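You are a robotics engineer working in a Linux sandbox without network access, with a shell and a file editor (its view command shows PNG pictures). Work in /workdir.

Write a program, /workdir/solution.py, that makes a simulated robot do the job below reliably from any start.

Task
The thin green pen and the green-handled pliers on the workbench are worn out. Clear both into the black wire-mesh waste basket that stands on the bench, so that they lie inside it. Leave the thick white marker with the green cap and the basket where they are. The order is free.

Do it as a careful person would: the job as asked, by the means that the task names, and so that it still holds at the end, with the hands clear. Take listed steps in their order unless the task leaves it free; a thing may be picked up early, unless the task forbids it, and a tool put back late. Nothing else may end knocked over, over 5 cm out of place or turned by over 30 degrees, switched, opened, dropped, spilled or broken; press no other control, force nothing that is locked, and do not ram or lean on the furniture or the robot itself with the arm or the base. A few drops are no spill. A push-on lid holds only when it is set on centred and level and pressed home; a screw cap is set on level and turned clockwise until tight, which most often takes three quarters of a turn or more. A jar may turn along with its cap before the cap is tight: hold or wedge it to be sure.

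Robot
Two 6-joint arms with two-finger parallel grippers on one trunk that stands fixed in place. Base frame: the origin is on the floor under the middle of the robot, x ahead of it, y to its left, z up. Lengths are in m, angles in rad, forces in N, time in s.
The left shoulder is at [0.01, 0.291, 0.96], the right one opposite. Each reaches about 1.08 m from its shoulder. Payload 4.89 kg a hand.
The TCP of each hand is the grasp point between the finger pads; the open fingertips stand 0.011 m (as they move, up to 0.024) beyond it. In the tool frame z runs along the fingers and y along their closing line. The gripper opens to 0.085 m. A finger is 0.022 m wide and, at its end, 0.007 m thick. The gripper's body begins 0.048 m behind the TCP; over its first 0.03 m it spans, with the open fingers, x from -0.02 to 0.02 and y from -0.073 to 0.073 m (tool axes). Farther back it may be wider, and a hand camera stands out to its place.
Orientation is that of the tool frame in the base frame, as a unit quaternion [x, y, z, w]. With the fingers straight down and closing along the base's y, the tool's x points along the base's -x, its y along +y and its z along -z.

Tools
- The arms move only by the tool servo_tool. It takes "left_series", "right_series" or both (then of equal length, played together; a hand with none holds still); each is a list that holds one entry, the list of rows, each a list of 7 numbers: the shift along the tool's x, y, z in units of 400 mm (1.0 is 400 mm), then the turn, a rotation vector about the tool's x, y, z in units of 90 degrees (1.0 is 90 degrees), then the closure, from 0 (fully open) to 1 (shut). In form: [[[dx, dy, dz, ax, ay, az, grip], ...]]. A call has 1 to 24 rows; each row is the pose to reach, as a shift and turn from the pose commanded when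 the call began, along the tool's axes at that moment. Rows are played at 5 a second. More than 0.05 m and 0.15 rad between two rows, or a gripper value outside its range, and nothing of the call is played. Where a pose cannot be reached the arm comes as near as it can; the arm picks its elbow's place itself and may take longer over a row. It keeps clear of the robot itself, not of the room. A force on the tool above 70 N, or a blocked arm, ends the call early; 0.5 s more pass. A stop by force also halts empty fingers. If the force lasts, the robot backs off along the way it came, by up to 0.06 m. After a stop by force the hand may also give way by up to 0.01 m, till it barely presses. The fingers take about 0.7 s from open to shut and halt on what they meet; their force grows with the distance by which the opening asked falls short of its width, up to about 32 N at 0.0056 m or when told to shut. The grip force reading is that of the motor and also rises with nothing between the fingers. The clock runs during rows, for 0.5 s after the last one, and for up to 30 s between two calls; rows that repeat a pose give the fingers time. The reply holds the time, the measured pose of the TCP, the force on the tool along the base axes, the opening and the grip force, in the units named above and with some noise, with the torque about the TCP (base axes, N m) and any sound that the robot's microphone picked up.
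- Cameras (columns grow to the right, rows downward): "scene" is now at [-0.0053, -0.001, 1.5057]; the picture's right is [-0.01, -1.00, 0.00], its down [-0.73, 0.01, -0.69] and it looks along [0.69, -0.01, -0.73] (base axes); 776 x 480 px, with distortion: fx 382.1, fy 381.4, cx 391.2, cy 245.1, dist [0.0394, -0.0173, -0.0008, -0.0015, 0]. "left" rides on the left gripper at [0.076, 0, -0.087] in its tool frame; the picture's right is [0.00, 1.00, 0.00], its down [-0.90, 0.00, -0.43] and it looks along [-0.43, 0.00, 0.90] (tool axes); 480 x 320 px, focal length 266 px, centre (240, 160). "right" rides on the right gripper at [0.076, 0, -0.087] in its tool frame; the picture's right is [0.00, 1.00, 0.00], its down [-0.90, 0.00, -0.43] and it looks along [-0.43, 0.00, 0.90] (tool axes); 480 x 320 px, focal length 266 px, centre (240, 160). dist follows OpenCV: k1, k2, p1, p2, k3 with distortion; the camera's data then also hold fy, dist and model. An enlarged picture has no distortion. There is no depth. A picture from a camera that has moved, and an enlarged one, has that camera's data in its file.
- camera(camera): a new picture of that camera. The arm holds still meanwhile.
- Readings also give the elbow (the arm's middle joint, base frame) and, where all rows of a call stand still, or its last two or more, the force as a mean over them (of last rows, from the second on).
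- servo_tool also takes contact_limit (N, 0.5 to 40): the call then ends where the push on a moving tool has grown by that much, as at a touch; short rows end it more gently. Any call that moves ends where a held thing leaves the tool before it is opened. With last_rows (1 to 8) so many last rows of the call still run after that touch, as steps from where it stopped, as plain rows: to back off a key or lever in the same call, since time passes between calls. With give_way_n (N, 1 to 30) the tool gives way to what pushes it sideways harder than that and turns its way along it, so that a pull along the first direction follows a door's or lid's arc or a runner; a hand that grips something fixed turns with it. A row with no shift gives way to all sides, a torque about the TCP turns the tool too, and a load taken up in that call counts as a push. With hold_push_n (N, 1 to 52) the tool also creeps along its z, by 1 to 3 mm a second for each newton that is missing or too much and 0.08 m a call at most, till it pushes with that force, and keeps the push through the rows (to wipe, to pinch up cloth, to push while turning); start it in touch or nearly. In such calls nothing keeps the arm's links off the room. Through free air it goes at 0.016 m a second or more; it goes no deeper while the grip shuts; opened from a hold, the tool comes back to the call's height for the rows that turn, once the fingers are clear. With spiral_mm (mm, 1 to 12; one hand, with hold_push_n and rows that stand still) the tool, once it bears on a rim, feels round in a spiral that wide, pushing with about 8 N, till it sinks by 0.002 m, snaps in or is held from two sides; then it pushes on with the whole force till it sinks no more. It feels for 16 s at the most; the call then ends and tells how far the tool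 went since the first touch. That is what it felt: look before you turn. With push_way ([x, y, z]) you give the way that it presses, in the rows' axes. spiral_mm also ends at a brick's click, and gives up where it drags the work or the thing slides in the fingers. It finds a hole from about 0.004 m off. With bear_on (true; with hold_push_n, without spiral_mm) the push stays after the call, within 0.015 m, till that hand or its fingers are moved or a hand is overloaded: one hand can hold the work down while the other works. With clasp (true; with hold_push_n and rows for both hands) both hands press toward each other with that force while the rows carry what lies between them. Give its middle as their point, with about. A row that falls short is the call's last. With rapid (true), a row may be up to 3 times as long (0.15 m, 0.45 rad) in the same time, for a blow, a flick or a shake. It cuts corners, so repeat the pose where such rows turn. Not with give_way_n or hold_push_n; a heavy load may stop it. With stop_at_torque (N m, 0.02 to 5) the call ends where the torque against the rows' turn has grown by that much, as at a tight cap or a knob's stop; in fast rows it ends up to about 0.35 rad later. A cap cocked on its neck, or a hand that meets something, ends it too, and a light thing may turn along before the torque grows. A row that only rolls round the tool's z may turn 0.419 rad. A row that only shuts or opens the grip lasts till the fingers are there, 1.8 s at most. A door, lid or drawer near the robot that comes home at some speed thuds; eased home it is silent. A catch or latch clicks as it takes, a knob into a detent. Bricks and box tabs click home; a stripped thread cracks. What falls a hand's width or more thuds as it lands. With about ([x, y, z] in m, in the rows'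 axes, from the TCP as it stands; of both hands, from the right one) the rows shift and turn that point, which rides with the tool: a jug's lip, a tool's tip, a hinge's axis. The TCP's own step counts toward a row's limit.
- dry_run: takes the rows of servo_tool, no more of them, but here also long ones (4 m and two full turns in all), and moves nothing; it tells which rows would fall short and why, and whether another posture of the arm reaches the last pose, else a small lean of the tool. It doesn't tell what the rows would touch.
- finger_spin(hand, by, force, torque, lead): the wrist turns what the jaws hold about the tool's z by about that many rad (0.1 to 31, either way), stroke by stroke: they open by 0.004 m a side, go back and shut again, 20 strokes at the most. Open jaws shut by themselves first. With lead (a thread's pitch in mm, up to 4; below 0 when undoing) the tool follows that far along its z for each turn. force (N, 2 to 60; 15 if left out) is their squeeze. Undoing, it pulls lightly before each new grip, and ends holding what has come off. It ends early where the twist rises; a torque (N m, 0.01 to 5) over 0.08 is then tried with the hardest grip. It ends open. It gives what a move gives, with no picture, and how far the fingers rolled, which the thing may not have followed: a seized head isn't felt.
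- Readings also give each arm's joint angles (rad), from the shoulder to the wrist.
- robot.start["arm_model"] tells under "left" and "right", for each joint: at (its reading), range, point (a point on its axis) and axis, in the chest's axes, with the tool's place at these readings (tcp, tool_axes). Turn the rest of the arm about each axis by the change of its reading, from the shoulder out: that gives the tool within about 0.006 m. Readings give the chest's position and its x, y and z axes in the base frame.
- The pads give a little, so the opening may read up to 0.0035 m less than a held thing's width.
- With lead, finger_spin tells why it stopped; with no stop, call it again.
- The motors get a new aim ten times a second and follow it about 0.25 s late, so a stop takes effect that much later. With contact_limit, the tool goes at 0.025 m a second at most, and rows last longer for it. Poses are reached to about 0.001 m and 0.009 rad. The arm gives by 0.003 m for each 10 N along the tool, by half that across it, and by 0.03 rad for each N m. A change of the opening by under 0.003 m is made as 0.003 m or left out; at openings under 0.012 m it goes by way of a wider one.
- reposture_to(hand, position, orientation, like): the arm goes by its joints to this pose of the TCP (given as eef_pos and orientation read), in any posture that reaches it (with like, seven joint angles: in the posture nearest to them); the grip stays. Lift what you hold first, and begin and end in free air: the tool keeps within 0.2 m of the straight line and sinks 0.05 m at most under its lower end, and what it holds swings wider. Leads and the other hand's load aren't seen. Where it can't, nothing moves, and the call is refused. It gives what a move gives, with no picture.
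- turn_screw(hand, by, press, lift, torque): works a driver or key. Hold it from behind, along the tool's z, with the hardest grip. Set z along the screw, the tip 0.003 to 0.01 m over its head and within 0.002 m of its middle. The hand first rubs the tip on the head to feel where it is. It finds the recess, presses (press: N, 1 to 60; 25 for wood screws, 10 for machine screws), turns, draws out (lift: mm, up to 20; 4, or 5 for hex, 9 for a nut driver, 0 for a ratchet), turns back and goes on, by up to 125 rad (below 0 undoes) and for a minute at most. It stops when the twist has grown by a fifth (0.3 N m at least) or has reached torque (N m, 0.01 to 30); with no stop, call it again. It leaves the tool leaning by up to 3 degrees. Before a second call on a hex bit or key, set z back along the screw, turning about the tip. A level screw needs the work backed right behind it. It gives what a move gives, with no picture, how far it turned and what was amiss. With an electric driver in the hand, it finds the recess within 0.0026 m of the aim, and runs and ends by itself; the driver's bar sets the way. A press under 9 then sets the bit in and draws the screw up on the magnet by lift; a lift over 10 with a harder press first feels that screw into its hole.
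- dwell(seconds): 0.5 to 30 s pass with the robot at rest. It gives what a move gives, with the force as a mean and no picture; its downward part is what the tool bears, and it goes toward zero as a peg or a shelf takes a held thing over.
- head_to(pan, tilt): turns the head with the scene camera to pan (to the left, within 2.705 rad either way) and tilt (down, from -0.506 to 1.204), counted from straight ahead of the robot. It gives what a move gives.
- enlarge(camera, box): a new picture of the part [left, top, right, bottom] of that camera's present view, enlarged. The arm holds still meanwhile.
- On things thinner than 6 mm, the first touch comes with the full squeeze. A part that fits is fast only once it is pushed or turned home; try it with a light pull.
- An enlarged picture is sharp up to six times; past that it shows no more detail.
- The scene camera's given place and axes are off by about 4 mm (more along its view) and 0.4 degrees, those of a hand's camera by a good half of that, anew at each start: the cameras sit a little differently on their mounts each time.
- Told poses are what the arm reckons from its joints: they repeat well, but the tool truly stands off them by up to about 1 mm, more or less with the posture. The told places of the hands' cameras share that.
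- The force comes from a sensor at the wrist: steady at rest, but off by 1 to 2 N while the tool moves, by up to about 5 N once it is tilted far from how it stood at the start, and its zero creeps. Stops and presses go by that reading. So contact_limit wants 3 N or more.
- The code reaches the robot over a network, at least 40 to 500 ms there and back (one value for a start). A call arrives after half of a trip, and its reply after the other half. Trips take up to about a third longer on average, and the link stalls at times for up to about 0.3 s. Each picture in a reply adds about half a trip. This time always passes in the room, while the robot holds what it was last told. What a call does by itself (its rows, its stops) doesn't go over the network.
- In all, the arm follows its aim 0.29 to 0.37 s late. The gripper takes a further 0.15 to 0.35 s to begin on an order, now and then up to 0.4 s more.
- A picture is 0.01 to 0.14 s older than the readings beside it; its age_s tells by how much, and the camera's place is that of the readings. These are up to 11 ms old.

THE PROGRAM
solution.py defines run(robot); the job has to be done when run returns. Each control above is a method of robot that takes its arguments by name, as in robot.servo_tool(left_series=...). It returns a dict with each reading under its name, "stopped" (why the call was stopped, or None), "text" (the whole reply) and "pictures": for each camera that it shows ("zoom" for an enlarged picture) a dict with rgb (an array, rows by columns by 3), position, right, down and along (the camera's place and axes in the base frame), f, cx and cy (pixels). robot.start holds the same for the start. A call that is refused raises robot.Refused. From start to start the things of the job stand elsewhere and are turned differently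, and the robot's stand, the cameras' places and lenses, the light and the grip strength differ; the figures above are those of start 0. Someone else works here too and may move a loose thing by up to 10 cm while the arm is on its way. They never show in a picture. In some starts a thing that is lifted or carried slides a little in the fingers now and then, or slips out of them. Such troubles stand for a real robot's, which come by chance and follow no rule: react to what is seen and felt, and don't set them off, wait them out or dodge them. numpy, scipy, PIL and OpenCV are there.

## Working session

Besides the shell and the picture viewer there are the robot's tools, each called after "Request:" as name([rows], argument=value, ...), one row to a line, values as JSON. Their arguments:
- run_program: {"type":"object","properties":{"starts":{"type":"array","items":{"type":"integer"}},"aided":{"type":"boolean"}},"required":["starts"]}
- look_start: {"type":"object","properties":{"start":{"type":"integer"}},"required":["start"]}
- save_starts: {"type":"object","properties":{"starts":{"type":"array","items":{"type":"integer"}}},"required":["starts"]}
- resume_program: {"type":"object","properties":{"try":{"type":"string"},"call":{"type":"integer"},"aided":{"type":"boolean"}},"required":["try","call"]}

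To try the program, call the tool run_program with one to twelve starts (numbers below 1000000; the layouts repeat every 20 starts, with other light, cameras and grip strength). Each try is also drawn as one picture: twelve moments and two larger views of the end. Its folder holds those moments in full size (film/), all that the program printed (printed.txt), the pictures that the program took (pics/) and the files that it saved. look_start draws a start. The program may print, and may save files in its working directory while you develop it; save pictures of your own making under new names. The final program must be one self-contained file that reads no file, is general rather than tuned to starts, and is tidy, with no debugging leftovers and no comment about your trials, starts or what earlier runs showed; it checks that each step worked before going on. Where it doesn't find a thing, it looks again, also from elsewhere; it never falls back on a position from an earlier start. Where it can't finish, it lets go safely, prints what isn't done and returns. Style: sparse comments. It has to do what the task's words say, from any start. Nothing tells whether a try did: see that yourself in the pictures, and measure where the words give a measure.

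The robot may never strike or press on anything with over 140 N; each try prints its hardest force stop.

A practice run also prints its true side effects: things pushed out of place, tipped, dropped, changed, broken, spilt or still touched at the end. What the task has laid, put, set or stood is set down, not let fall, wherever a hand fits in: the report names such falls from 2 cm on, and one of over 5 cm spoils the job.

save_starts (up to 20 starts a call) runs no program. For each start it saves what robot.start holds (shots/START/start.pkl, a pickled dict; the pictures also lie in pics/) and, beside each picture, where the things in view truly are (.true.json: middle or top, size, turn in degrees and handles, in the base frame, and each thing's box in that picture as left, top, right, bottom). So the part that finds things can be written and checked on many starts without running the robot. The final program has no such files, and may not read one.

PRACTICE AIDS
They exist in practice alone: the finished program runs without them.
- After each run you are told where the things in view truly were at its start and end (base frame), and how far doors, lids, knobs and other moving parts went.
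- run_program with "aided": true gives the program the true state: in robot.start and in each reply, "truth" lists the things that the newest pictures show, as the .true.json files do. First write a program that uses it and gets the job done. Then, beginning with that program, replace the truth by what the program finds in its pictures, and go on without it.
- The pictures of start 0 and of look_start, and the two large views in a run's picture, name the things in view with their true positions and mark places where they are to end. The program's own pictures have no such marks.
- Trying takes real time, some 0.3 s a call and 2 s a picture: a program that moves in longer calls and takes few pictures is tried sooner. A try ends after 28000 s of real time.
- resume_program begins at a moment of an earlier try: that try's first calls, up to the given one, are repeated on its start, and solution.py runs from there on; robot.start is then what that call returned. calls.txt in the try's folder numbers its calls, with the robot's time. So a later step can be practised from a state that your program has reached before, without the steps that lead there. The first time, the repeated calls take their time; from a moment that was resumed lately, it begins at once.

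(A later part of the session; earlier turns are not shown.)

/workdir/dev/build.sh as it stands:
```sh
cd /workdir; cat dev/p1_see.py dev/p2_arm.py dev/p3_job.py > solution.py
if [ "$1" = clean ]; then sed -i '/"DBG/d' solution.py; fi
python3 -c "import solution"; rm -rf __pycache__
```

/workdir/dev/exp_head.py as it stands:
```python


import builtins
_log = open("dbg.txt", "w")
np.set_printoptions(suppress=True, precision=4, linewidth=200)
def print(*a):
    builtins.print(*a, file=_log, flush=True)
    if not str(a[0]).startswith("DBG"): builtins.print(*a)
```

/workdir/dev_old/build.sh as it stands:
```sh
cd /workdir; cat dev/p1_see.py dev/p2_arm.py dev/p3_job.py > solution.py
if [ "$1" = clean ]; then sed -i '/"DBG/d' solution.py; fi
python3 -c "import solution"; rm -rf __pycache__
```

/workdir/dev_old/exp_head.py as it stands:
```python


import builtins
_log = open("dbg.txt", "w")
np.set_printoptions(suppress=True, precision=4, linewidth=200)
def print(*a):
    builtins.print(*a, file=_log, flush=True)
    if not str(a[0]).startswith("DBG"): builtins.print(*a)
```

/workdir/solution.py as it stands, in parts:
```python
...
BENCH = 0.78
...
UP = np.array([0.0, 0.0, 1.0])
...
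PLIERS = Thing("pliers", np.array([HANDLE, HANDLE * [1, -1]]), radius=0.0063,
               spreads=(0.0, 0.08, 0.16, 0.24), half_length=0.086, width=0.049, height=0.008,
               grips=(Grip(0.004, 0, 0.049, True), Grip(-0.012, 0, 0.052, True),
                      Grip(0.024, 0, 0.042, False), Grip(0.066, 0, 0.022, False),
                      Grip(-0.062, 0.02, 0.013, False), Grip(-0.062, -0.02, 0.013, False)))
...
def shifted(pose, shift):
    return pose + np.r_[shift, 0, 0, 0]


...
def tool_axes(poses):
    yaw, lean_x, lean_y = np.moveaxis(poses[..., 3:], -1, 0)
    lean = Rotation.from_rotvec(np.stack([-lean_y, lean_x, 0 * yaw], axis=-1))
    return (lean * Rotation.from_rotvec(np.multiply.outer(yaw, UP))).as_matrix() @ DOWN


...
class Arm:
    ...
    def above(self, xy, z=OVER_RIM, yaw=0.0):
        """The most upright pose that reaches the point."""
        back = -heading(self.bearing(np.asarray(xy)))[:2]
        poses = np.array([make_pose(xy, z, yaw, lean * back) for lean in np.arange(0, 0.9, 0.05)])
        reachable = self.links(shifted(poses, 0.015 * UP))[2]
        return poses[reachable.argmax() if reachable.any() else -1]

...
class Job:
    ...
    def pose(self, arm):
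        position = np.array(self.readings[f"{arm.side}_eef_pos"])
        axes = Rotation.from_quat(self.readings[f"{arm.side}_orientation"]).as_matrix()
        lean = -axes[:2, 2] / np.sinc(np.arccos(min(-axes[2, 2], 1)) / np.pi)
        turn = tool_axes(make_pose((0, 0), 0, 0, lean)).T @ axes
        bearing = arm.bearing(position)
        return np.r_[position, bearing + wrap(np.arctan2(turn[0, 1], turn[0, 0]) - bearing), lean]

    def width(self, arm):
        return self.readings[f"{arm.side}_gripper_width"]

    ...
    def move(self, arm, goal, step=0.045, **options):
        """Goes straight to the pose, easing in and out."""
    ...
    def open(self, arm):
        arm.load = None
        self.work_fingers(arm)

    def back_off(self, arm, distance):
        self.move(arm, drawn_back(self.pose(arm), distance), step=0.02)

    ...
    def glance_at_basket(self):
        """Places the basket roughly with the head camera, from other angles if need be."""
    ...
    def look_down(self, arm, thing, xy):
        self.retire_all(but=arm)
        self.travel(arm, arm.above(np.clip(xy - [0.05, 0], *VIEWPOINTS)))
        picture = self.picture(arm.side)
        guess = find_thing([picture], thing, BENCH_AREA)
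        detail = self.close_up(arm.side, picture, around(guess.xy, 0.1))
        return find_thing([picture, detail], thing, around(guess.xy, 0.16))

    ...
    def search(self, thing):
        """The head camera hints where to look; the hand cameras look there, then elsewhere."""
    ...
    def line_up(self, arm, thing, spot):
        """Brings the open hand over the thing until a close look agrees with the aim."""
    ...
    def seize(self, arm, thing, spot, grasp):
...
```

```bash
cd /workdir && cat dev/exp5.py; echo ------; cat dev/exp3.py; echo ------; cat dev/exp1.py | head -60; cat runs/021_start418/printed.txt | head -3; ls runs/018*; head -c 600 shots/0/pics/*scene.true.json
```

```text
def run(robot):
    job = Job(robot); arm = job.arms[0]
    for a in job.arms: job.move(a, a.rest)
    job.glance_at_basket(); spot = None; res = {}
    G = [Grip(0.004, 0, 0.049, True), Grip(-0.02, 0, 0.053, True), Grip(-0.04, 0, 0.053, True), Grip(0.016, 0, 0.044, True)]
    for k in range(24):
        g = G[k % len(G)]; th = PLIERS._replace(grips=(g,)); held = False
        try:
            spot = spot or job.search(PLIERS)
            if spot is None: break
            arm.tried_in_vain.clear()
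            spot, grasp = job.line_up(arm, th, spot); job.seize(arm, th, spot, grasp)
            p = job.pose(arm); w0 = job.width(arm); held = True
            job.back_off(arm, 0.055); job.check_hold(arm, grasp)
            tq = np.array(job.readings["left_ft_torque"]) @ tool_axes(job.pose(arm))
            print("DBG lifted", g.x, w0, job.width(arm), tq, job.readings["left_contact_force"], job.readings["left_gripper_force"])
            xy = job.basket + [0, 0.3 + 0.15 * (k // 4 + k & 1)]
            job.travel(arm, arm.above(xy, p[2] + .055)); job.check_hold(arm, grasp)
            job.picture("left")
            job.move(arm, arm.above(xy, p[2] + 0.004), step=0.02); job.open(arm)
            res[g.x] = res.get(g.x, "") + "."
            q = job.pose(arm); A = plane_axes(q[3] - p[3])
            spot = spot._replace(xy=q[:2] + (spot.xy - p[:2]) @ A, yaw=wrap(spot.yaw + q[3] - p[3]))
            job.back_off(arm, 0.06)
        except Trouble as t:
            print("DBG trouble", g.x, t, job.width(arm), job.readings["text"][-200:].replace("\n", ";"))
            if held: res[g.x] = res.get(g.x, "") + ("S" if "held" in str(t) else "?")
            job.open(arm)
            if job.pose(arm)[2] < BENCH + 0.07: job.back_off(arm, 0.06)
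            if not held: spot = None
    print(res)
------

def run(robot):
    job = Job(robot); rng = np.random.default_rng(int(robot.start["left_eef_pos"][0]*1e4))
    for arm in job.arms: job.move(arm, arm.rest)
    job.glance_at_basket(); last = None
    for k in range(11):
        with job.surviving_trouble():
            spot = job.search(PEN)
            if last is not None: print("tilt %.2f ->" % last[1], spot and (plane_axes(last[0][3]) @ (spot.xy - last[0][:2])).round(3)); last = None
            if spot is None or job.in_basket(spot) or k == 10: return
            arm = job.arms[1]
            spot, grasp = job.line_up(arm, PEN, spot); job.seize(arm, PEN, spot, grasp)
            if not grasp.firm: job.pull_clear(arm, spot); continue
            job.back_off(arm, 0.055)
            a, b, c = arm.plan_carry(PEN, job.pose(arm), job.basket)
            tilt = rng.uniform(-.6, .6); b[4:] += tilt * plane_axes(b[3])[0]
            job.travel(arm, a); job.travel(arm, b); job.open(arm); last = b, tilt
------

def run(robot):
    job = Job(robot)
    for arm in job.arms: job.move(arm, arm.rest)
    job.locate_basket()
    for thing, arm in zip((PLIERS, PEN), job.arms):
        def tr(r=None):
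            return [t for t in (r or job.readings)['truth'] if t['name'] == thing.name][0]
        def rep(tag):
            t = tr(); p = job.pose(arm)
            print('DBG', tag, job.readings['time_s'], round(p[2], 4), ((t['centre'] - p[:3]) @ tool_axes(p) * 1000).round(1), t['tilt'], job.width(arm), job.readings[arm.side + '_gripper_force'], job.readings[arm.side + '_contact_force'], job.readings[arm.side + '_ft_torque'], job.readings['stopped'])
        for hold in ((0.004, -0.015, 0.004) if thing is PLIERS else (0.002, 0.035)):
            try:
                th = thing._replace(holds=(hold,))
                t = tr(robot.camera(camera='scene')); y = np.radians(t['yaw'])
                spot = Spot(np.array(t['centre'][:2]) + (.007 if thing is PLIERS else 0) * heading(y + np.pi / 2)[:2], y, 1, TopView(robot.start['pictures']['scene'], (0, .01, 0, .01), .78))
                arm.opening = thing.opening
                grasp = arm.plan_grasp(th, spot, job.basket)[2]
                touch = shifted(grasp, -UP * (tip_reach(thing.width) - tip_reach(thing.opening)))
                job.travel(arm, shifted(touch, 0.07 * UP)); job.move(arm, shifted(touch, 0.02 * UP)); job.feel(arm, shifted(touch, -0.008 * UP))
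                grasp = shifted(grasp, (job.pose(arm)[2] - touch[2] + 0.001) * UP); job.move(arm, grasp); rep(f'open {hold}')
                arm.load = thing_balls(thing, spot, grasp); job.work_fingers(arm); rep('shut')
                for k in range(9):
                    job.move(arm, shifted(grasp, UP * (0.01, 0.025, 0.05, 0.05, 0.08, 0.05, 0.08, 0.05, 0.004)[k]), step=0.02); rep('lift')
            except Trouble as e:
                rep('lost')
            job.open(arm, thing.opening); job.back_off(arm)
        job.retire(arm)
Setback: stopped in row 6 (left hand): the held thing left the tool; the commanded pose is now the measured one
Setback: stopped in row 8 (left hand): the held thing left the tool; the commanded pose is now the measured one
Setback: stopped in row 8 (left hand): the held thing left the tool; the commanded pose is now the measured one
runs/018_start12:
calls.txt
dbg.txt
film
film.png
pics
printed.txt
solution.py

runs/018_start203:
calls.txt
dbg.txt
film
film.png
pics
printed.txt
solution.py

runs/018_start302:
calls.txt
dbg.txt
film
film.png
pics
printed.txt
solution.py

runs/018_start6:
calls.txt
dbg.txt
film
film.png
pics
printed.txt
solution.py
{"time_s": 0.0, "things": [{"name": "pen", "centre": [0.598, -0.374, 0.785], "size": [0.142, 0.012, 0.01], "yaw": -93.0, "tilt": 0, "foot_top_z": [0.78, 0.79], "box": [508, 262, 566, 267]}, {"name": "waste paper basket", "centre": [0.683, -0.034, 0.925], "size": [0.26, 0.26, 0.29], "yaw": -172.0, "tilt": 0, "foot_top_z": [0.78, 1.07], "box": [338, 117, 464, 275]}, {"name": "pliers", "centre": [0.714, 0.348, 0.788], "size": [0.173, 0.04, 0.016], "yaw": -177.0, "tilt": 1, "foot_top_z": [0.778, 0.797], "handles": [[0.754, 0.342, 0.787]], "box": [248, 214, 260, 261]}]}
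```

View /workdir/runs/021_start418/film.png

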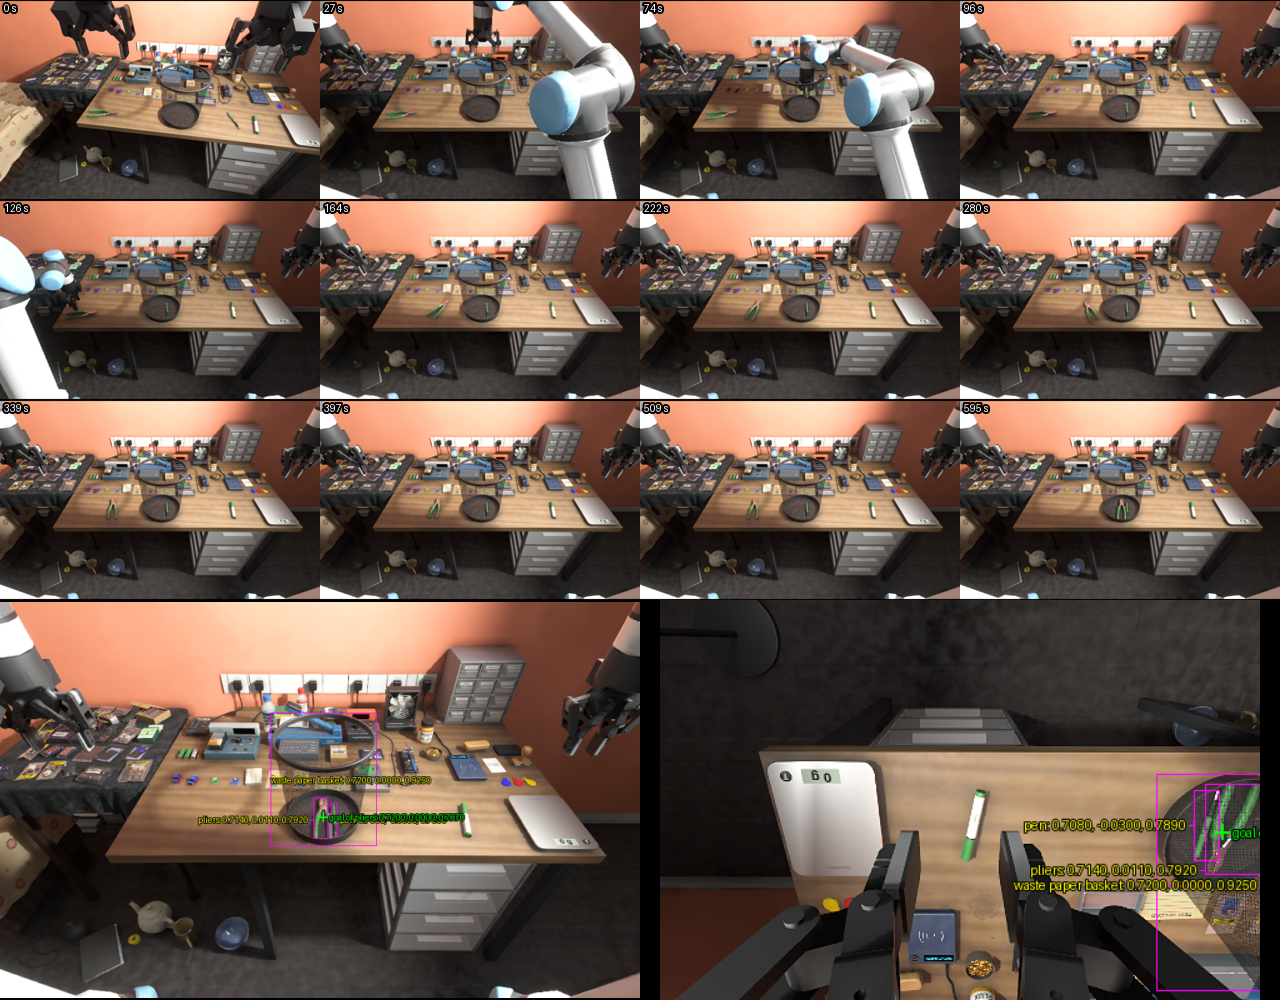

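```bash
cd /workdir && cat > dev/exp6.py <<'EOF'

def run(robot):
    job = Job(robot); arm = job.arms[0]
    for a in job.arms: job.move(a, a.rest)
    job.glance_at_basket()
    def rep(tag):
        t = [t for t in job.readings['truth'] if t['name'] == 'pliers']
        p = job.pose(arm)
        rel = ((t[0]['centre'] - p[:3]) @ tool_axes(p) * 1000).round(0) if t else None
        print('DBG R', tag, job.readings['time_s'], round(p[2] - BENCH, 3), rel, t and t[0]['tilt'], job.width(arm), job.readings['left_gripper_force'], (np.array(job.readings['left_ft_torque']) @ tool_axes(p)).round(3))
    for k in range(6):
        try:
            spot = job.search(PLIERS) if k == 0 else job.look_down(arm, PLIERS, job.pose(arm)[:2])
            spot, grasp = job.line_up(arm, PLIERS, spot); job.seize(arm, PLIERS, spot, grasp)
            p = job.pose(arm); rep('shut')
            for z in (0.02, 0.055): job.move(arm, shifted(p, z * UP), step=0.02); rep('lift')
            for i in range(8):
                job.move(arm, arm.above(job.basket + [0, 0.3 + 0.08 * (i & 1)], p[2] + 0.055)); rep('carry')
            job.move(arm, arm.above(job.pose(arm)[:2], p[2] + 0.004), step=0.02)
        except Trouble as t:
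            rep('LOST ' + str(t)[:50])
        job.open(arm)
        if job.pose(arm)[2] < BENCH + 0.07: job.back_off(arm, 0.06)
EOF
sh dev/build.sh && cat dev/exp_head.py dev/exp6.py >> solution.py
```

```text
(no output)
```

Request:
run_program(starts=[418,414,419], aided=true)

```text
start 418: the program ran to its end; ended at 305 s after 143 calls; force stops 0; side effects: none; picture: runs/022_start418/film.png
truly, at the start (base frame, m): pen middle [0.727, -0.309, 0.785], turned -159.0 degrees; waste paper basket middle [0.72, 0.0, 0.925], turned -90.0 degrees; pliers middle [0.667, 0.471, 0.788], turned -78.0 degrees
truly, at the end (base frame, m): pen middle [0.727, -0.309, 0.785], turned -159.0 degrees; waste paper basket middle [0.72, 0.0, 0.925], turned -90.0 degrees; pliers middle [0.721, 0.369, 0.788], turned -2.0 degrees; radio module middle [0.905, 0.38, 0.785], turned -82.0 degrees; relay module middle [0.9, 0.45, 0.789], turned -102.0 degrees; clock module middle [0.9, 0.31, 0.785], turned -96.0 degrees; breadboard middle [0.925, 0.247, 0.784], turned -83.0 degrees; unsealed pouch middle [0.915, 0.17, 0.786], turned -92.0 degrees; test button middle [1.048, 0.332, 0.816], slid to -0.0 (shut 0.0, open 0.002); flash button middle [1.048, 0.292, 0.816], slid to -0.0 (shut 0.0, open 0.002); tester lid middle [1.069, 0.402, 0.84], turned to -0.0 degrees (shut 0.0, open 95.0); unsealed pouch middle [0.915, 0.08, 0.786], turned -87.0 degrees; tester pressure plate middle [1.078, 0.402, 0.826], slid to -0.0 (shut 0.0, open 0.012); rechargeable battery middle [1.06, 0.469, 0.787], turned -90.0 degrees; rechargeable battery middle [1.06, 0.493, 0.787], turned -90.0 degrees; wifi board multipack middle [0.951, 0.669, 0.791], turned -90.0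 degrees
truly, parts that move: tester lid turns from 0 (shut) to 95 (open) degrees: -0 at the start, -0 to -0 on the way, -0 at the end; test button slides from 0 (shut) to 2 (open) mm: -0 at the start, -0 to -0 on the way, -0 at the end; flash button slides from 0 (shut) to 2 (open) mm: -0 at the start, -0 to -0 on the way, -0 at the end; tester pressure plate slides from 0 (shut) to 12 (open) mm: -0 at the start, -0 to -0 on the way, -0 at the end; voltage dial turns from 0 (shut) to 270 (open) degrees: 0 at the start, 0 to 0 on the way, 0 at the end

start 414: the program ran to its end; ended at 314 s after 132 calls; force stops 0; side effects: none; picture: runs/022_start414/film.png
truly, at the start (base frame, m): pen middle [0.913, -0.388, 0.785], turned -153.0 degrees; waste paper basket middle [0.72, 0.0, 0.925], turned -90.0 degrees; pliers middle [0.791, 0.426, 0.788], turned 104.0 degrees
truly, at the end (base frame, m): pen middle [0.913, -0.388, 0.785], turned -153.0 degrees; waste paper basket middle [0.72, 0.0, 0.925], turned -90.0 degrees; pliers middle [0.722, 0.387, 0.788], turned -180.0 degrees; radio module middle [0.905, 0.38, 0.785], turned -82.0 degrees; clock module middle [0.9, 0.31, 0.785], turned -96.0 degrees; breadboard middle [0.925, 0.247, 0.784], turned -83.0 degrees; unsealed pouch middle [0.915, 0.17, 0.786], turned -92.0 degrees; tester lid middle [1.069, 0.402, 0.84], turned to -0.0 degrees (shut 0.0, open 95.0); unsealed pouch middle [0.915, 0.08, 0.786], turned -87.0 degrees; rechargeable battery middle [1.06, 0.469, 0.787], turned -90.0 degrees; tester pressure plate middle [1.078, 0.402, 0.826], slid to -0.0 (shut 0.0, open 0.012); rechargeable battery middle [1.06, 0.493, 0.787], turned -90.0 degrees; wifi board multipack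 middle [0.951, 0.669, 0.791], turned -90.0 degrees; voltage dial middle [1.1, 0.328, 0.823], turned to 0.0 degrees (shut 0.0, open 270.0); module tester middle [1.1, 0.35, 0.818], turned -90.0 degrees
truly, parts that move: test button slides from 0 (shut) to 2 (open) mm: -0 at the start, -0 to -0 on the way, -0 at the end; tester lid turns from 0 (shut) to 95 (open) degrees: -0 at the start, -0 to -0 on the way, -0 at the end; flash button slides from 0 (shut) to 2 (open) mm: -0 at the start, -0 to -0 on the way, -0 at the end; tester pressure plate slides from 0 (shut) to 12 (open) mm: -0 at the start, -0 to -0 on the way, -0 at the end; voltage dial turns from 0 (shut) to 270 (open) degrees: 0 at the start, 0 to 0 on the way, 0 at the end

start 419: the program ran to its end; ended at 297 s after 155 calls; force stops 0; side effects: none; picture: runs/022_start419/film.png
truly, at the start (base frame, m): pen middle [0.913, -0.377, 0.785], turned -171.0 degrees; waste paper basket middle [0.72, 0.05, 0.925], turned -90.0 degrees; pliers middle [0.663, 0.473, 0.788], turned -79.0 degrees
truly, at the end (base frame, m): pen middle [0.913, -0.377, 0.785], turned -171.0 degrees; waste paper basket middle [0.72, 0.05, 0.925], turned -90.0 degrees; pliers middle [0.718, 0.422, 0.788], turned 0.0 degrees; radio module middle [0.905, 0.43, 0.785], turned -82.0 degrees; clock module middle [0.9, 0.36, 0.785], turned -96.0 degrees; breadboard middle [0.925, 0.297, 0.784], turned -83.0 degrees; unsealed pouch middle [0.915, 0.22, 0.786], turned -92.0 degrees; tester lid middle [1.069, 0.452, 0.84], turned to -0.0 degrees (shut 0.0, open 95.0); unsealed pouch middle [0.915, 0.13, 0.786], turned -87.0 degrees; rechargeable battery middle [1.06, 0.519, 0.787], turned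 -90.0 degrees; tester pressure plate middle [1.078, 0.452, 0.826], slid to -0.0 (shut 0.0, open 0.012); rechargeable battery middle [1.06, 0.543, 0.787], turned -90.0 degrees; wifi board multipack middle [0.951, 0.719, 0.791], turned -90.0 degrees; rechargeable battery middle [1.06, 0.567, 0.787], turned -90.0 degrees; voltage dial middle [1.1, 0.378, 0.823], turned to 0.0 degrees (shut 0.0, open 270.0); module tester middle [1.1, 0.4, 0.818], turned -90.0 degrees
truly, parts that move: test button slides from 0 (shut) to 2 (open) mm: -0 at the start, -0 to -0 on the way, -0 at the end; tester lid turns from 0 (shut) to 95 (open) degrees: -0 at the start, -0 to -0 on the way, -0 at the end; flash button slides from 0 (shut) to 2 (open) mm: -0 at the start, -0 to -0 on the way, -0 at the end; tester pressure plate slides from 0 (shut) to 12 (open) mm: -0 at the start, -0 to -0 on the way, -0 at the end; voltage dial turns from 0 (shut) to 270 (open) degrees: 0 at the start, 0 to 0 on the way, 0 at the end
```

```bash
cd /workdir && sh dev/build.sh clean; for s in 418 414; do echo == $s; grep "DBG R" runs/022_start$s/dbg.txt | cut -c7-140; done; echo == 419; grep "DBG R" runs/022_start419/dbg.txt | cut -c7-140 | head -22; grep -c LOST runs/022_start419/dbg.txt
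```

```text
== 418
shut 58.9 0.023 [ 3. -8. 15.] 1 0.0492 32.9 [-0.089  0.032  0.02 ]
lift 60.3 0.042 [ 4. -8. 15.] 1 0.0492 32.6 [ 0.065  0.076 -0.01 ]
lift 61.9 0.077 [ 3. -8. 15.] 1 0.0492 32.2 [0.047 0.02  0.01 ]
carry 66.2 0.079 [ 3. -8. 15.] 1 0.0492 32.8 [ 0.07 -0.05  0.01]
carry 67.8 0.077 [ 4. -8. 14.] 5 0.0492 32.6 [-0.06 -0.03  0.  ]
carry 69.6 0.077 [ 4. -7. 14.] 5 0.0492 32.1 [-0.01  0.01 -0.  ]
carry 71.2 0.078 [ 4. -7. 15.] 5 0.0492 32.2 [-0.1   -0.     0.011]
carry 72.8 0.077 [ 5. -7. 14.] 5 0.0492 32.1 [ 0.03 -0.01  0.  ]
carry 74.4 0.078 [ 4. -8. 14.] 5 0.0492 32.4 [-0.09 -0.05  0.01]
carry 76.0 0.078 [ 4. -7. 15.] 5 0.0492 32.2 [ 0.05  0.01 -0.  ]
carry 77.7 0.078 [ 5. -7. 15.] 5 0.0492 31.6 [-0.06 -0.12 -0.  ]
shut 116.2 0.023 [ 4. -7. 15.] 1 0.0492 32.5 [-0.13  0.09 -0.05]
lift 117.6 0.042 [ 4. -7. 15.] 1 0.0492 32.4 [-0.05 -0.04  0.01]
lift 119.2 0.078 [ 5. -7. 15.] 1 0.0492 32.8 [-0.13 -0.02  0.01]
carry 120.8 0.078 [ 4. -8. 15.] 1 0.0492 33.1 [-0.04 -0.04  0.  ]
carry 122.5 0.078 [ 4. -7. 15.] 1 0.0492 32.4 [-0.09 -0.04  0.  ]
carry 124.1 0.078 [ 4. -7. 15.] 1 0.0492 32.9 [-0.05 -0.09  0.01]
carry 125.7 0.078 [ 5. -7. 16.] 1 0.0492 32.4 [-0.12  -0.05   0.009]
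LOST stopped in row 4 (left hand): the held thing left  127.0 0.078 [10. 43. 70.] 1 0.0128 1.6 [0.   0.03 0.  ]
shut 161.3 0.023 [ 4. -7. 15.] 1 0.0492 32.9 [-0.102  0.081 -0.061]
lift 162.7 0.042 [ 5. -7. 15.] 1 0.0492 33.2 [-0.069  0.017  0.01 ]
lift 164.3 0.078 [ 4. -7. 15.] 1 0.0492 32.6 [-0.106  0.041  0.02 ]
carry 165.8 0.077 [ 5. -7. 15.] 2 0.0492 32.5 [-0.04  0.01  0.  ]
carry 167.4 0.078 [ 4. -7. 15.] 1 0.0492 33.0 [-0.16  -0.08  -0.002]
LOST stopped in row 4 (left hand): the held thing left  168.7 0.078 [11. 37. 70.] 1 0.0084 1.6 [-0.04  0.06  0.  ]
shut 202.6 0.023 [ 4. -7. 15.] 1 0.0492 32.8 [-0.191 -0.011 -0.001]
lift 204.1 0.042 [ 4. -8. 15.] 1 0.0492 32.6 [-0.102 -0.045  0.009]
lift 205.7 0.079 [ 3. -8. 15.] 1 0.0492 32.3 [-0.022 -0.049  0.02 ]
carry 207.1 0.078 [ 4. -7. 16.] 1 0.0492 32.9 [-0.05 -0.11  0.01]
carry 208.7 0.077 [ 4. -7. 15.] 1 0.0492 32.3 [-0.12 -0.05  0.01]
LOST stopped in row 4 (left hand): the held thing left  210.3 0.079 [ 9. -4. 71.] 1 0.038 0.0 [-0.03  0.01 -0.01]
shut 244.6 0.023 [ 3. -8. 15.] 1 0.0492 33.1 [-0.12  0.02 -0.02]
lift 246.0 0.042 [ 4. -8. 14.] 1 0.0492 32.4 [-0.03 -0.12  0.01]
lift 247.6 0.077 [ 4. -8. 14.] 1 0.0492 33.1 [-0.1  -0.06  0.01]
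carry 248.9 0.077 [ 3. -8. 14.] 1 0.0492 32.2 [-0.16 -0.13 -0.  ]
carry 250.5 0.078 [ 4. -8. 15.] 1 0.0492 32.1 [-0.16 -0.    0.01]
carry 252.1 0.078 [ 3. -8. 14.] 1 0.0492 32.1 [-0.09 -0.05  0.  ]
carry 253.7 0.078 [ 4. -7. 15.] 1 0.0492 32.2 [-0.14 -0.01  0.01]
carry 255.4 0.077 [ 4. -8. 15.] 1 0.0492 32.7 [-0.09 -0.02  0.  ]
carry 257.0 0.078 [ 4. -7. 15.] 1 0.0492 32.9 [-0.21 -0.02  0.  ]
carry 258.6 0.078 [ 4. -7. 15.] 1 0.0492 33.0 [-0.06 -0.06  0.  ]
carry 260.2 0.078 [ 4. -8. 15.] 1 0.0492 32.7 [-0.15  0.02  0.  ]
shut 298.3 0.023 [ 4. -7. 15.] 1 0.0492 32.9 [-0.179  0.073  0.04 ]
LOST stopped in row 3 (left hand): the held thing left  299.9 0.042 [ 2. -6. 34.] 1 0.0196 2.0 [-0.17   0.023  0.01 ]
== 414
shut 66.5 0.023 [ 3.  8. 15.] 1 0.0504 24.8 [-0.049 -0.012  0.   ]
lift 68.1 0.042 [ 3.  8. 15.] 1 0.0504 25.4 [0.08  0.009 0.01 ]
LOST stopped in row 4 (left hand): the held thing left  69.9 0.078 [-2. -1. 70.] 1 0.0396 0.3 [ 0.002 -0.01  -0.01 ]
LOST the place of the pliers has changed 96.6 0.039 [74. 50. 31.] 1 0.0741 0.0 [ 0.069 -0.036  0.   ]
shut 137.2 0.028 [-13.   8.  20.] 1 0.048 25.0 [ 0.01  -0.108  0.08 ]
LOST stopped in row 3 (left hand): the held thing left  138.8 0.044 [-12.   6.  36.] 1 0.0372 0.0 [ 0.006  0.053 -0.   ]
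shut 177.2 0.022 [ 1.  8. 14.] 1 0.0504 24.5 [-0.048  0.037  0.02 ]
lift 178.8 0.042 [ 1.  7. 15.] 1 0.0504 24.6 [0.047 0.066 0.   ]
lift 180.6 0.078 [ 0.  8. 15.] 1 0.0504 24.7 [0.05 0.03 0.01]
carry 183.1 0.077 [ 1.  8. 15.] 1 0.0504 25.2 [ 0.001  0.12  -0.   ]
carry 184.8 0.078 [ 1.  8. 15.] 1 0.0504 24.5 [-0.14   0.09   0.011]
carry 186.6 0.078 [ 1.  7. 14.] 1 0.0504 25.1 [0.04 0.09 0.01]
carry 188.3 0.078 [ 0.  8. 15.] 1 0.0504 24.8 [-0.06  0.04 -0.01]
carry 190.1 0.077 [ 1.  7. 14.] 1 0.0504 25.0 [-0.    0.02  0.01]
carry 191.9 0.078 [ 1.  8. 15.] 1 0.0504 24.1 [-0.08  0.08  0.  ]
LOST stopped in row 4 (left hand): the held thing left  193.6 0.078 [-12.   9.  70.] 1 0.0255 1.9 [ 0.03 -0.02 -0.01]
shut 231.3 0.023 [-0.  8. 15.] 1 0.0501 25.0 [-0.05   0.001  0.   ]
lift 232.8 0.042 [ 0.  8. 14.] 1 0.0501 24.3 [0.002 0.06  0.03 ]
lift 234.6 0.077 [ 0.  8. 14.] 1 0.0501 24.9 [-0.049  0.041  0.01 ]
carry 235.9 0.078 [ 0.  8. 15.] 1 0.0501 24.3 [-0.02  0.13  0.  ]
carry 237.6 0.077 [ 0.  8. 15.] 1 0.0501 25.0 [-0.05 -0.01  0.  ]
carry 239.4 0.078 [ 0.  8. 15.] 1 0.0501 24.6 [0.01 0.07 0.  ]
carry 241.1 0.078 [-0.  8. 15.] 1 0.0501 24.5 [-0.05 -0.05 -0.01]
carry 242.9 0.078 [ 0.  8. 15.] 1 0.0501 24.8 [ 0.1  -0.01  0.  ]
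carry 244.6 0.078 [ 0.  8. 15.] 1 0.0501 24.6 [-0.06  0.04  0.01]
carry 246.4 0.078 [-0.  8. 15.] 1 0.0501 24.1 [ 0.02 -0.01 -0.  ]
carry 248.1 0.078 [ 0.  8. 15.] 1 0.0501 25.0 [-0.07  0.04  0.  ]
shut 289.2 0.022 [-1.  8. 14.] 1 0.0501 24.2 [-0.06  0.02  0.  ]
lift 290.7 0.042 [-0.  8. 14.] 1 0.0501 25.1 [0.03 0.04 0.03]
lift 292.5 0.077 [-1.  8. 14.] 1 0.0501 24.4 [-0.04  0.05  0.02]
carry 294.2 0.077 [-1.  8. 15.] 1 0.0501 24.6 [0.061 0.14  0.01 ]
carry 296.0 0.078 [-0.  8. 14.] 1 0.0501 24.5 [-0.02  0.03  0.  ]
carry 297.7 0.077 [-0.  8. 15.] 1 0.0501 24.5 [-0.   -0.03 -0.01]
carry 299.5 0.077 [-0.  8. 14.] 1 0.0501 24.8 [-0.13   0.039 -0.   ]
carry 301.2 0.077 [-1.  7. 15.] 1 0.0501 24.5 [0.04 0.12 0.  ]
carry 303.0 0.078 [-0.  8. 14.] 1 0.0501 24.3 [-0.06 -0.01 -0.01]
carry 304.7 0.077 [-0.  8. 14.] 1 0.0501 24.1 [0.11 0.11 0.01]
carry 306.6 0.077 [-1.  8. 15.] 2 0.0501 24.5 [-0.05 -0.03  0.01]
== 419
LOST the place of the pliers has changed 44.1 0.039 [-18.  73.  31.] 1 0.0743 0.0 [ 0.03   0.056 -0.01 ]
shut 79.5 0.022 [ 3. -7. 14.] 1 0.0497 37.0 [0.029 0.096 0.03 ]
lift 80.8 0.042 [ 3. -7. 15.] 1 0.0497 37.9 [-0.004  0.022  0.01 ]
lift 82.2 0.077 [ 3. -7. 14.] 1 0.0497 37.4 [-0.02  0.01 -0.01]
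carry 85.3 0.077 [ 2. -7. 15.] 1 0.0497 36.8 [-0.    0.03  0.  ]
carry 86.7 0.077 [ 3. -7. 15.] 1 0.0497 37.3 [-0.09 -0.03  0.01]
carry 88.2 0.076 [ 2. -7. 14.] 1 0.0497 37.5 [-0.04  0.05  0.  ]
carry 89.6 0.078 [ 2. -7. 15.] 1 0.0497 37.5 [-0.07  0.07 -0.01]
carry 91.0 0.077 [ 2. -7. 15.] 1 0.0497 37.5 [-0.05 -0.01  0.  ]
carry 92.5 0.077 [ 3. -7. 14.] 1 0.0497 37.5 [-0.13  0.06 -0.  ]
carry 93.9 0.078 [ 2. -8. 15.] 1 0.0497 37.3 [-0.04  0.04 -0.  ]
carry 95.4 0.077 [ 2. -8. 15.] 1 0.0497 37.8 [-0.07 -0.    0.  ]
shut 129.7 0.022 [ 3. -7. 14.] 1 0.0491 38.2 [-0.139  0.052  0.01 ]
lift 131.0 0.042 [ 3. -7. 14.] 1 0.0491 37.7 [-0.06   0.011  0.01 ]
lift 132.4 0.078 [ 4. -7. 14.] 1 0.0491 38.0 [-0.1   -0.008 -0.01 ]
carry 133.8 0.077 [ 3. -8. 14.] 1 0.0491 37.9 [-0.09 -0.04  0.  ]
carry 135.3 0.077 [ 3. -7. 15.] 1 0.0491 37.6 [-0.16  -0.001 -0.009]
carry 136.7 0.078 [ 4. -8. 15.] 1 0.0491 37.8 [-0.06 -0.01 -0.01]
carry 138.2 0.077 [ 3. -8. 14.] 1 0.0491 37.8 [-0.11 -0.01  0.01]
carry 139.6 0.077 [ 4. -7. 15.] 1 0.0491 37.6 [-0.07  0.04  0.01]
carry 141.1 0.078 [ 4. -7. 15.] 1 0.0491 38.0 [-0.12  -0.001 -0.01 ]
carry 142.5 0.077 [ 4. -7. 15.] 1 0.0491 37.4 [-0.03  0.04 -0.  ]
1
```

```bash
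cd /workdir && cmp solution.py dev/solution_v020.py && echo "solution.py is the clean final build"
```

```text
solution.py is the clean final build
```

Request:
run_program(starts=[420,422,423,427,428,429,430,431])

```text
start 420: the program ran to its end; ended at 232 s after 88 calls; force stops 0; side effects: none; picture: runs/023_start420/film.png
truly, at the start (base frame, m): pen middle [0.598, -0.374, 0.785], turned -93.0 degrees; waste paper basket middle [0.683, -0.034, 0.925], turned -172.0 degrees; pliers middle [0.714, 0.348, 0.788], turned -177.0 degrees
truly, at the end (base frame, m): pen middle [0.669, -0.064, 0.789], turned 178.0 degrees; waste paper basket middle [0.683, -0.034, 0.925], turned -172.0 degrees; pliers middle [0.668, -0.02, 0.792], turned 180.0 degrees
truly, parts that move: sprung holder jaw slides from 0 (shut) to 10 (open) mm: -0.2 at the start, -0.2 to -0.2 on the way, -0.2 at the end; kitchen scale tare button slides from 0 (shut) to 2 (open) mm: -0 at the start, -0 to -0 on the way, -0 at the end; top drawer unit drawer slides from 0 (shut) to 328 (open) mm: 0 at the start, 0 to 0 on the way, 0 at the end; small carton flap turns from 0 (shut) to 88 (open) degrees: 0 at the start, 0 to 0 on the way, 0 at the end; brass wool slides from 0 (shut) to 8 (open) mm: -0 at the start, -0 to -0 on the way, -0 at the end; test button slides from 0 (shut) to 2 (open) mm: -0 at the start, -0 to -0 on the way, -0 at the end; tester lid turns from 0 (shut) to 95 (open) degrees: -0 at the start, -0 to -0 on the way, -0 at the end; flash button slides from 0 (shut) to 2 (open) mm: -0 at the start, -0 to -0 on the way, -0 at the end
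Setback: the place of the pen has changed
pen: in the basket
pliers: in the basket

start 422: the program ran to its end; ended at 201 s after 72 calls; force stops 0; side effects: none; picture: runs/023_start422/film.png
truly, at the start (base frame, m): pen middle [0.649, -0.201, 0.785], turned -36.0 degrees; waste paper basket middle [0.72, 0.05, 0.925], turned -90.0 degrees; pliers middle [0.653, 0.416, 0.788], turned -108.0 degrees
truly, at the end (base frame, m): pen middle [0.712, 0.076, 0.789], turned -15.0 degrees; waste paper basket middle [0.72, 0.05, 0.925], turned -90.0 degrees; pliers middle [0.703, 0.061, 0.798], turned -174.0 degrees
truly, parts that move: sprung holder jaw slides from 0 (shut) to 10 (open) mm: -0.2 at the start, -0.2 to -0.2 on the way, -0.2 at the end; small carton flap turns from 0 (shut) to 88 (open) degrees: 0 at the start, 0 to 0 on the way, 0 at the end; top drawer unit drawer slides from 0 (shut) to 328 (open) mm: 0 at the start, 0 to 0 on the way, 0 at the end; brass wool slides from 0 (shut) to 8 (open) mm: -0 at the start, -0 to -0 on the way, -0 at the end; test button slides from 0 (shut) to 2 (open) mm: -0 at the start, -0 to -0 on the way, -0 at the end; flash button slides from 0 (shut) to 2 (open) mm: -0 at the start, -0 to -0 on the way, -0 at the end; tester lid turns from 0 (shut) to 95 (open) degrees: -0 at the start, -0 to -0 on the way, -0 at the end; tester pressure plate slides from 0 (shut) to 12 (open) mm: -0 at the start, -0 to -0 on the way, -0 at the end
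pen: in the basket
pliers: in the basket

start 423: the program ran to its end; ended at 182 s after 72 calls; force stops 0; side effects: none; picture: runs/023_start423/film.png
truly, at the start (base frame, m): pen middle [0.618, -0.416, 0.785], turned 90.0 degrees; waste paper basket middle [0.72, -0.05, 0.925], turned -90.0 degrees; pliers middle [0.643, 0.447, 0.788], turned 69.0 degrees
truly, at the end (base frame, m): pen middle [0.696, -0.09, 0.789], turned -179.0 degrees; waste paper basket middle [0.72, -0.05, 0.925], turned -90.0 degrees; pliers middle [0.711, -0.051, 0.792], turned -1.0 degrees
truly, parts that move: kitchen scale tare button slides from 0 (shut) to 2 (open) mm: -0 at the start, -0 to -0 on the way, -0 at the end; sprung holder jaw slides from 0 (shut) to 10 (open) mm: -0.2 at the start, -0.2 to -0.2 on the way, -0.2 at the end; top drawer unit drawer slides from 0 (shut) to 328 (open) mm: 0 at the start, 0 to 0 on the way, 0 at the end; small carton flap turns from 0 (shut) to 88 (open) degrees: 0 at the start, 0 to 0 on the way, 0 at the end; brass wool slides from 0 (shut) to 8 (open) mm: -0 at the start, -0 to -0 on the way, -0 at the end; tester lid turns from 0 (shut) to 95 (open) degrees: -0 at the start, -0 to -0 on the way, -0 at the end; test button slides from 0 (shut) to 2 (open) mm: -0 at the start, -0 to -0 on the way, -0 at the end; tester pressure plate slides from 0 (shut) to 12 (open) mm: -0 at the start, -0 to -0 on the way, -0 at the end
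pen: in the basket
pliers: in the basket

start 427: the program ran to its end; ended at 212 s after 88 calls; force stops 0; side effects: none; picture: runs/023_start427/film.png
truly, at the start (base frame, m): pen middle [0.804, -0.324, 0.785], turned -4.0 degrees; waste paper basket middle [0.74, 0.037, 0.925], turned -88.0 degrees; pliers middle [0.738, 0.456, 0.788], turned -164.0 degrees
truly, at the end (base frame, m): pen middle [0.753, 0.084, 0.788], turned -10.0 degrees; waste paper basket middle [0.74, 0.037, 0.925], turned -88.0 degrees; pliers middle [0.726, 0.053, 0.792], turned 179.0 degrees
truly, parts that move: sprung holder jaw slides from 0 (shut) to 10 (open) mm: -0.2 at the start, -0.2 to -0.2 on the way, -0.2 at the end; brass wool slides from 0 (shut) to 8 (open) mm: -0 at the start, -0 to -0 on the way, -0 at the end; top drawer unit drawer slides from 0 (shut) to 328 (open) mm: 0 at the start, 0 to 0 on the way, 0 at the end; small carton flap turns from 0 (shut) to 88 (open) degrees: 0 at the start, 0 to 0 on the way, 0 at the end; tester lid turns from 0 (shut) to 95 (open) degrees: -0 at the start, -0 to -0 on the way, -0 at the end; test button slides from 0 (shut) to 2 (open) mm: -0 at the start, -0 to -0 on the way, -0 at the end; tester pressure plate slides from 0 (shut) to 12 (open) mm: -0 at the start, -0 to -0 on the way, -0 at the end; voltage dial turns from 0 (shut) to 270 (open) degrees: 0 at the start, 0 to 0 on the way, 0 at the end
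Setback: the place of the pen has changed
pen: in the basket
pliers: in the basket

start 428: the program ran to its end; ended at 594 s after 256 calls; force stops 0; side effects: none; picture: runs/023_start428/film.png
truly, at the start (base frame, m): pen middle [0.633, -0.218, 0.785], turned -95.0 degrees; waste paper basket middle [0.67, 0.0, 0.925], turned -90.0 degrees; pliers middle [0.685, 0.268, 0.788], turned -168.0 degrees
truly, at the end (base frame, m): pen middle [0.643, -0.028, 0.789], turned -179.0 degrees; waste paper basket middle [0.669, 0.0, 0.925], turned -90.0 degrees; pliers middle [0.658, 0.001, 0.792], turned -2.0 degrees; marker pen middle [0.66, -0.43, 0.789], turned -10.0 degrees
truly, parts that move: sprung holder jaw slides from 0 (shut) to 10 (open) mm: -0.2 at the start, -0.2 to -0.2 on the way, -0.2 at the end; small carton flap turns from 0 (shut) to 88 (open) degrees: 0 at the start, 0 to 0 on the way, 0 at the end; top drawer unit drawer slides from 0 (shut) to 328 (open) mm: 0 at the start, 0 to 0 on the way, 0 at the end; brass wool slides from 0 (shut) to 8 (open) mm: -0 at the start, -0 to -0 on the way, -0 at the end; flash button slides from 0 (shut) to 2 (open) mm: -0 at the start, -0 to -0 on the way, -0 at the end; test button slides from 0 (shut) to 2 (open) mm: -0 at the start, -0 to -0 on the way, -0 at the end; tester lid turns from 0 (shut) to 95 (open) degrees: -0 at the start, -0 to -0 on the way, -0 at the end; tester pressure plate slides from 0 (shut) to 12 (open) mm: -0 at the start, -0 to -0 on the way, -0 at the end
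Setback: stopped in row 13 (right hand): the held thing left the tool; the commanded pose is now the measured one
Setback: stopped in row 6 (left hand): the held thing left the tool; the commanded pose is now the measured one
Setback: stopped in row 10 (left hand): the held thing left the tool; the commanded pose is now the measured one
Setback: stopped in row 6 (left hand): the held thing left the tool; the commanded pose is now the measured one
Setback: stopped in row 10 (left hand): the held thing left the tool; the commanded pose is now the measured one
Setback: stopped in row 5 (left hand): the held thing left the tool; the commanded pose is now the measured one
pen: in the basket
pliers: in the basket

start 429: the program ran to its end; ended at 229 s after 88 calls; force stops 0; side effects: none; picture: runs/023_start429/film.png
truly, at the start (base frame, m): pen middle [0.712, -0.224, 0.785], turned -86.0 degrees; waste paper basket middle [0.67, 0.0, 0.925], turned -90.0 degrees; pliers middle [0.645, 0.462, 0.788], turned -153.0 degrees
truly, at the end (base frame, m): pen middle [0.648, -0.026, 0.788], turned 171.0 degrees; waste paper basket middle [0.67, 0.0, 0.925], turned -90.0 degrees; pliers middle [0.656, 0.023, 0.792], turned -178.0 degrees; marker pen middle [0.66, -0.43, 0.789], turned -10.0 degrees
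truly, parts that move: sprung holder jaw slides from 0 (shut) to 10 (open) mm: -0.2 at the start, -0.2 to -0.2 on the way, -0.2 at the end; small carton flap turns from 0 (shut) to 88 (open) degrees: 0 at the start, 0 to 0 on the way, 0 at the end; brass wool slides from 0 (shut) to 8 (open) mm: -0 at the start, -0 to -0 on the way, -0 at the end; top drawer unit drawer slides from 0 (shut) to 328 (open) mm: 0 at the start, 0 to 0 on the way, 0 at the end; tester lid turns from 0 (shut) to 95 (open) degrees: -0 at the start, -0 to -0 on the way, -0 at the end; test button slides from 0 (shut) to 2 (open) mm: -0 at the start, -0 to -0 on the way, -0 at the end; tester pressure plate slides from 0 (shut) to 12 (open) mm: -0 at the start, -0 to -0 on the way, -0 at the end; voltage dial turns from 0 (shut) to 270 (open) degrees: 0 at the start, 0 to 0 on the way, 0 at the end
Setback: lost sight of the pen
pen: in the basket
pliers: in the basket

start 430: the program ran to its end; ended at 189 s after 73 calls; force stops 0; side effects: none; picture: runs/023_start430/film.png
truly, at the start (base frame, m): pen middle [0.862, -0.338, 0.785], turned -167.0 degrees; waste paper basket middle [0.72, 0.05, 0.925], turned -90.0 degrees; pliers middle [0.679, 0.257, 0.788], turned -177.0 degrees
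truly, at the end (base frame, m): pen middle [0.705, 0.001, 0.789], turned 176.0 degrees; waste paper basket middle [0.72, 0.05, 0.925], turned -90.0 degrees; pliers middle [0.705, 0.064, 0.792], turned -179.0 degrees
truly, parts that move: brass wool slides from 0 (shut) to 8 (open) mm: -0 at the start, -0 to -0 on the way, -0 at the end; sprung holder jaw slides from 0 (shut) to 10 (open) mm: -0.2 at the start, -0.2 to -0.2 on the way, -0.2 at the end; enrol button slides from 0 (shut) to 2 (open) mm: -0 at the start, -0 to -0 on the way, -0 at the end; small carton flap turns from 0 (shut) to 88 (open) degrees: 0 at the start, 0 to 0 on the way, 0 at the end; flash button slides from 0 (shut) to 2 (open) mm: -0 at the start, -0 to -0 on the way, -0 at the end; test button slides from 0 (shut) to 2 (open) mm: -0 at the start, -0 to -0 on the way, -0 at the end; tester lid turns from 0 (shut) to 95 (open) degrees: -0 at the start, -0 to -0 on the way, -0 at the end; tester pressure plate slides from 0 (shut) to 12 (open) mm: -0 at the start, -0 to -0 on the way, -0 at the end
pen: in the basket
pliers: in the basket

start 431: the program ran to its end; ended at 281 s after 114 calls; force stops 0; side effects: none; picture: runs/023_start431/film.png
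truly, at the start (base frame, m): pen middle [0.599, -0.291, 0.785], turned 14.0 degrees; waste paper basket middle [0.67, -0.05, 0.925], turned -90.0 degrees; pliers middle [0.758, 0.427, 0.788], turned -75.0 degrees
truly, at the end (base frame, m): pen middle [0.648, -0.081, 0.789], turned 2.0 degrees; waste paper basket middle [0.67, -0.05, 0.925], turned -90.0 degrees; pliers middle [0.673, -0.036, 0.792], turned 1.0 degrees; marker pen middle [0.66, -0.48, 0.789], turned -10.0 degrees
truly, parts that move: sprung holder jaw slides from 0 (shut) to 10 (open) mm: -0.2 at the start, -0.2 to -0.2 on the way, -0.2 at the end; small carton flap turns from 0 (shut) to 88 (open) degrees: 0 at the start, 0 to 0 on the way, 0 at the end; brass wool slides from 0 (shut) to 8 (open) mm: -0 at the start, -0 to -0 on the way, -0 at the end; top drawer unit drawer slides from 0 (shut) to 328 (open) mm: 0 at the start, 0 to 0 on the way, 0 at the end; tester lid turns from 0 (shut) to 95 (open) degrees: -0 at the start, -0 to -0 on the way, -0 at the end; tester pressure plate slides from 0 (shut) to 12 (open) mm: -0 at the start, -0 to -0 on the way, -0 at the end; voltage dial turns from 0 (shut) to 270 (open) degrees: 0 at the start, 0 to 0 on the way, 0 at the end; test button slides from 0 (shut) to 2 (open) mm: -0 at the start, -0 to -0 on the way, -0 at the end
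Setback: the place of the pen has changed
Setback: stopped in row 7 (left hand): the held thing left the tool; the commanded pose is now the measured one
pen: in the basket
pliers: in the basket
```

View /workdir/runs/023_start428/film.png

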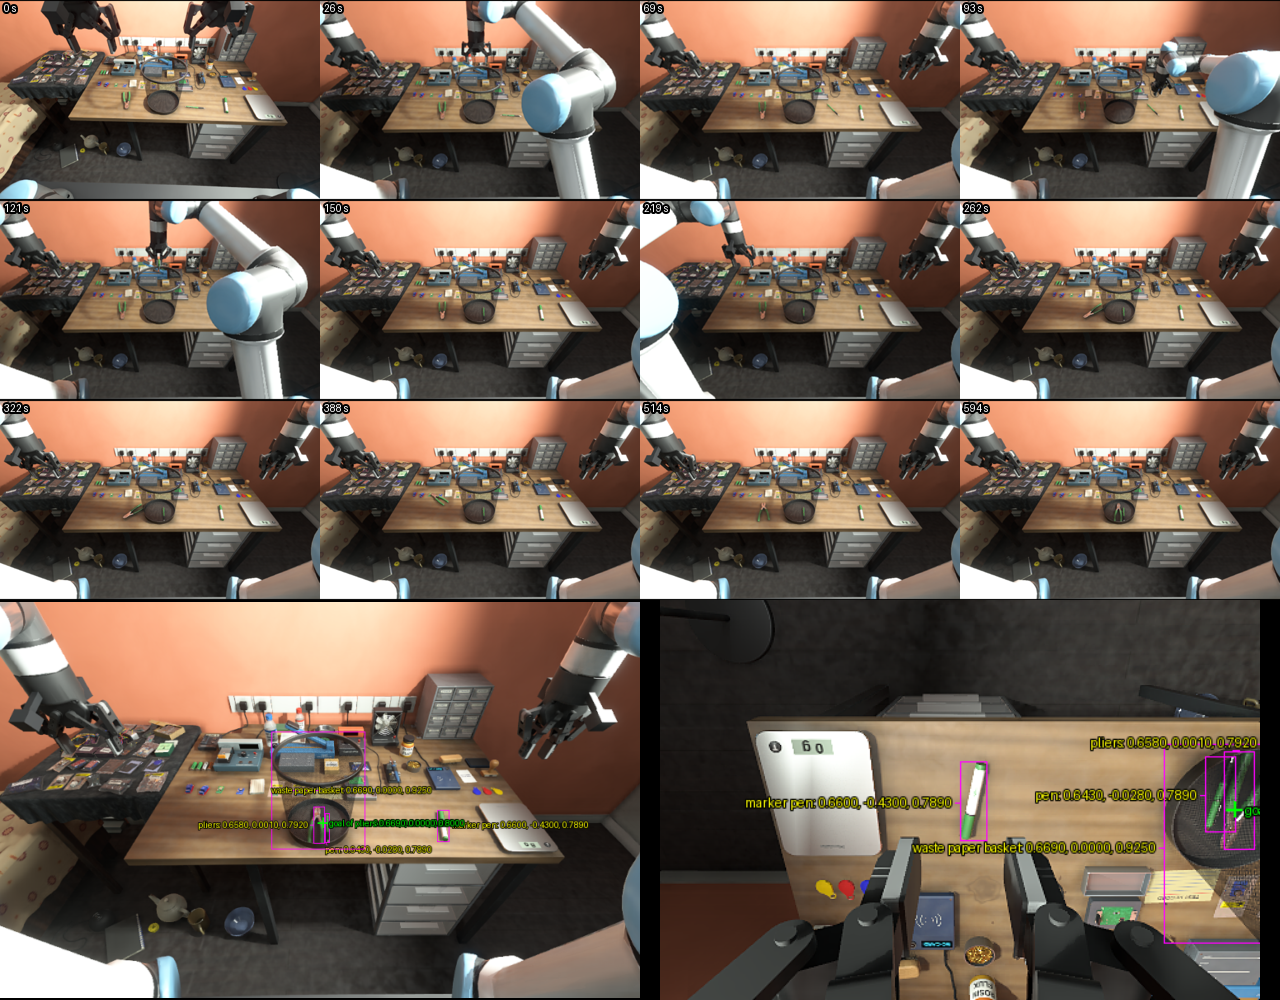

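```bash
cd /workdir && cmp solution.py runs/023_start428/solution.py && cmp solution.py runs/021_start412/solution.py && echo "final file = tested file"; for d in runs/021_* runs/023_*; do echo "$(basename $d) slips $(grep -c 'left the tool' $d/printed.txt) other $(grep -cE 'changed|lost sight' $d/printed.txt)"; done | awk '{s+=$3; o+=($5>0); n+=($3>0)} END{print NR" tries; slips",s,"in",n,"tries; thing not where last seen in",o,"tries"}'; grep -nE "DBG|truth|TEST|pickle|import os" solution.py; wc -l solution.py
```

```text
final file = tested file
20 tries; slips 22 in 6 tries; thing not where last seen in 7 tries
842 solution.py
```

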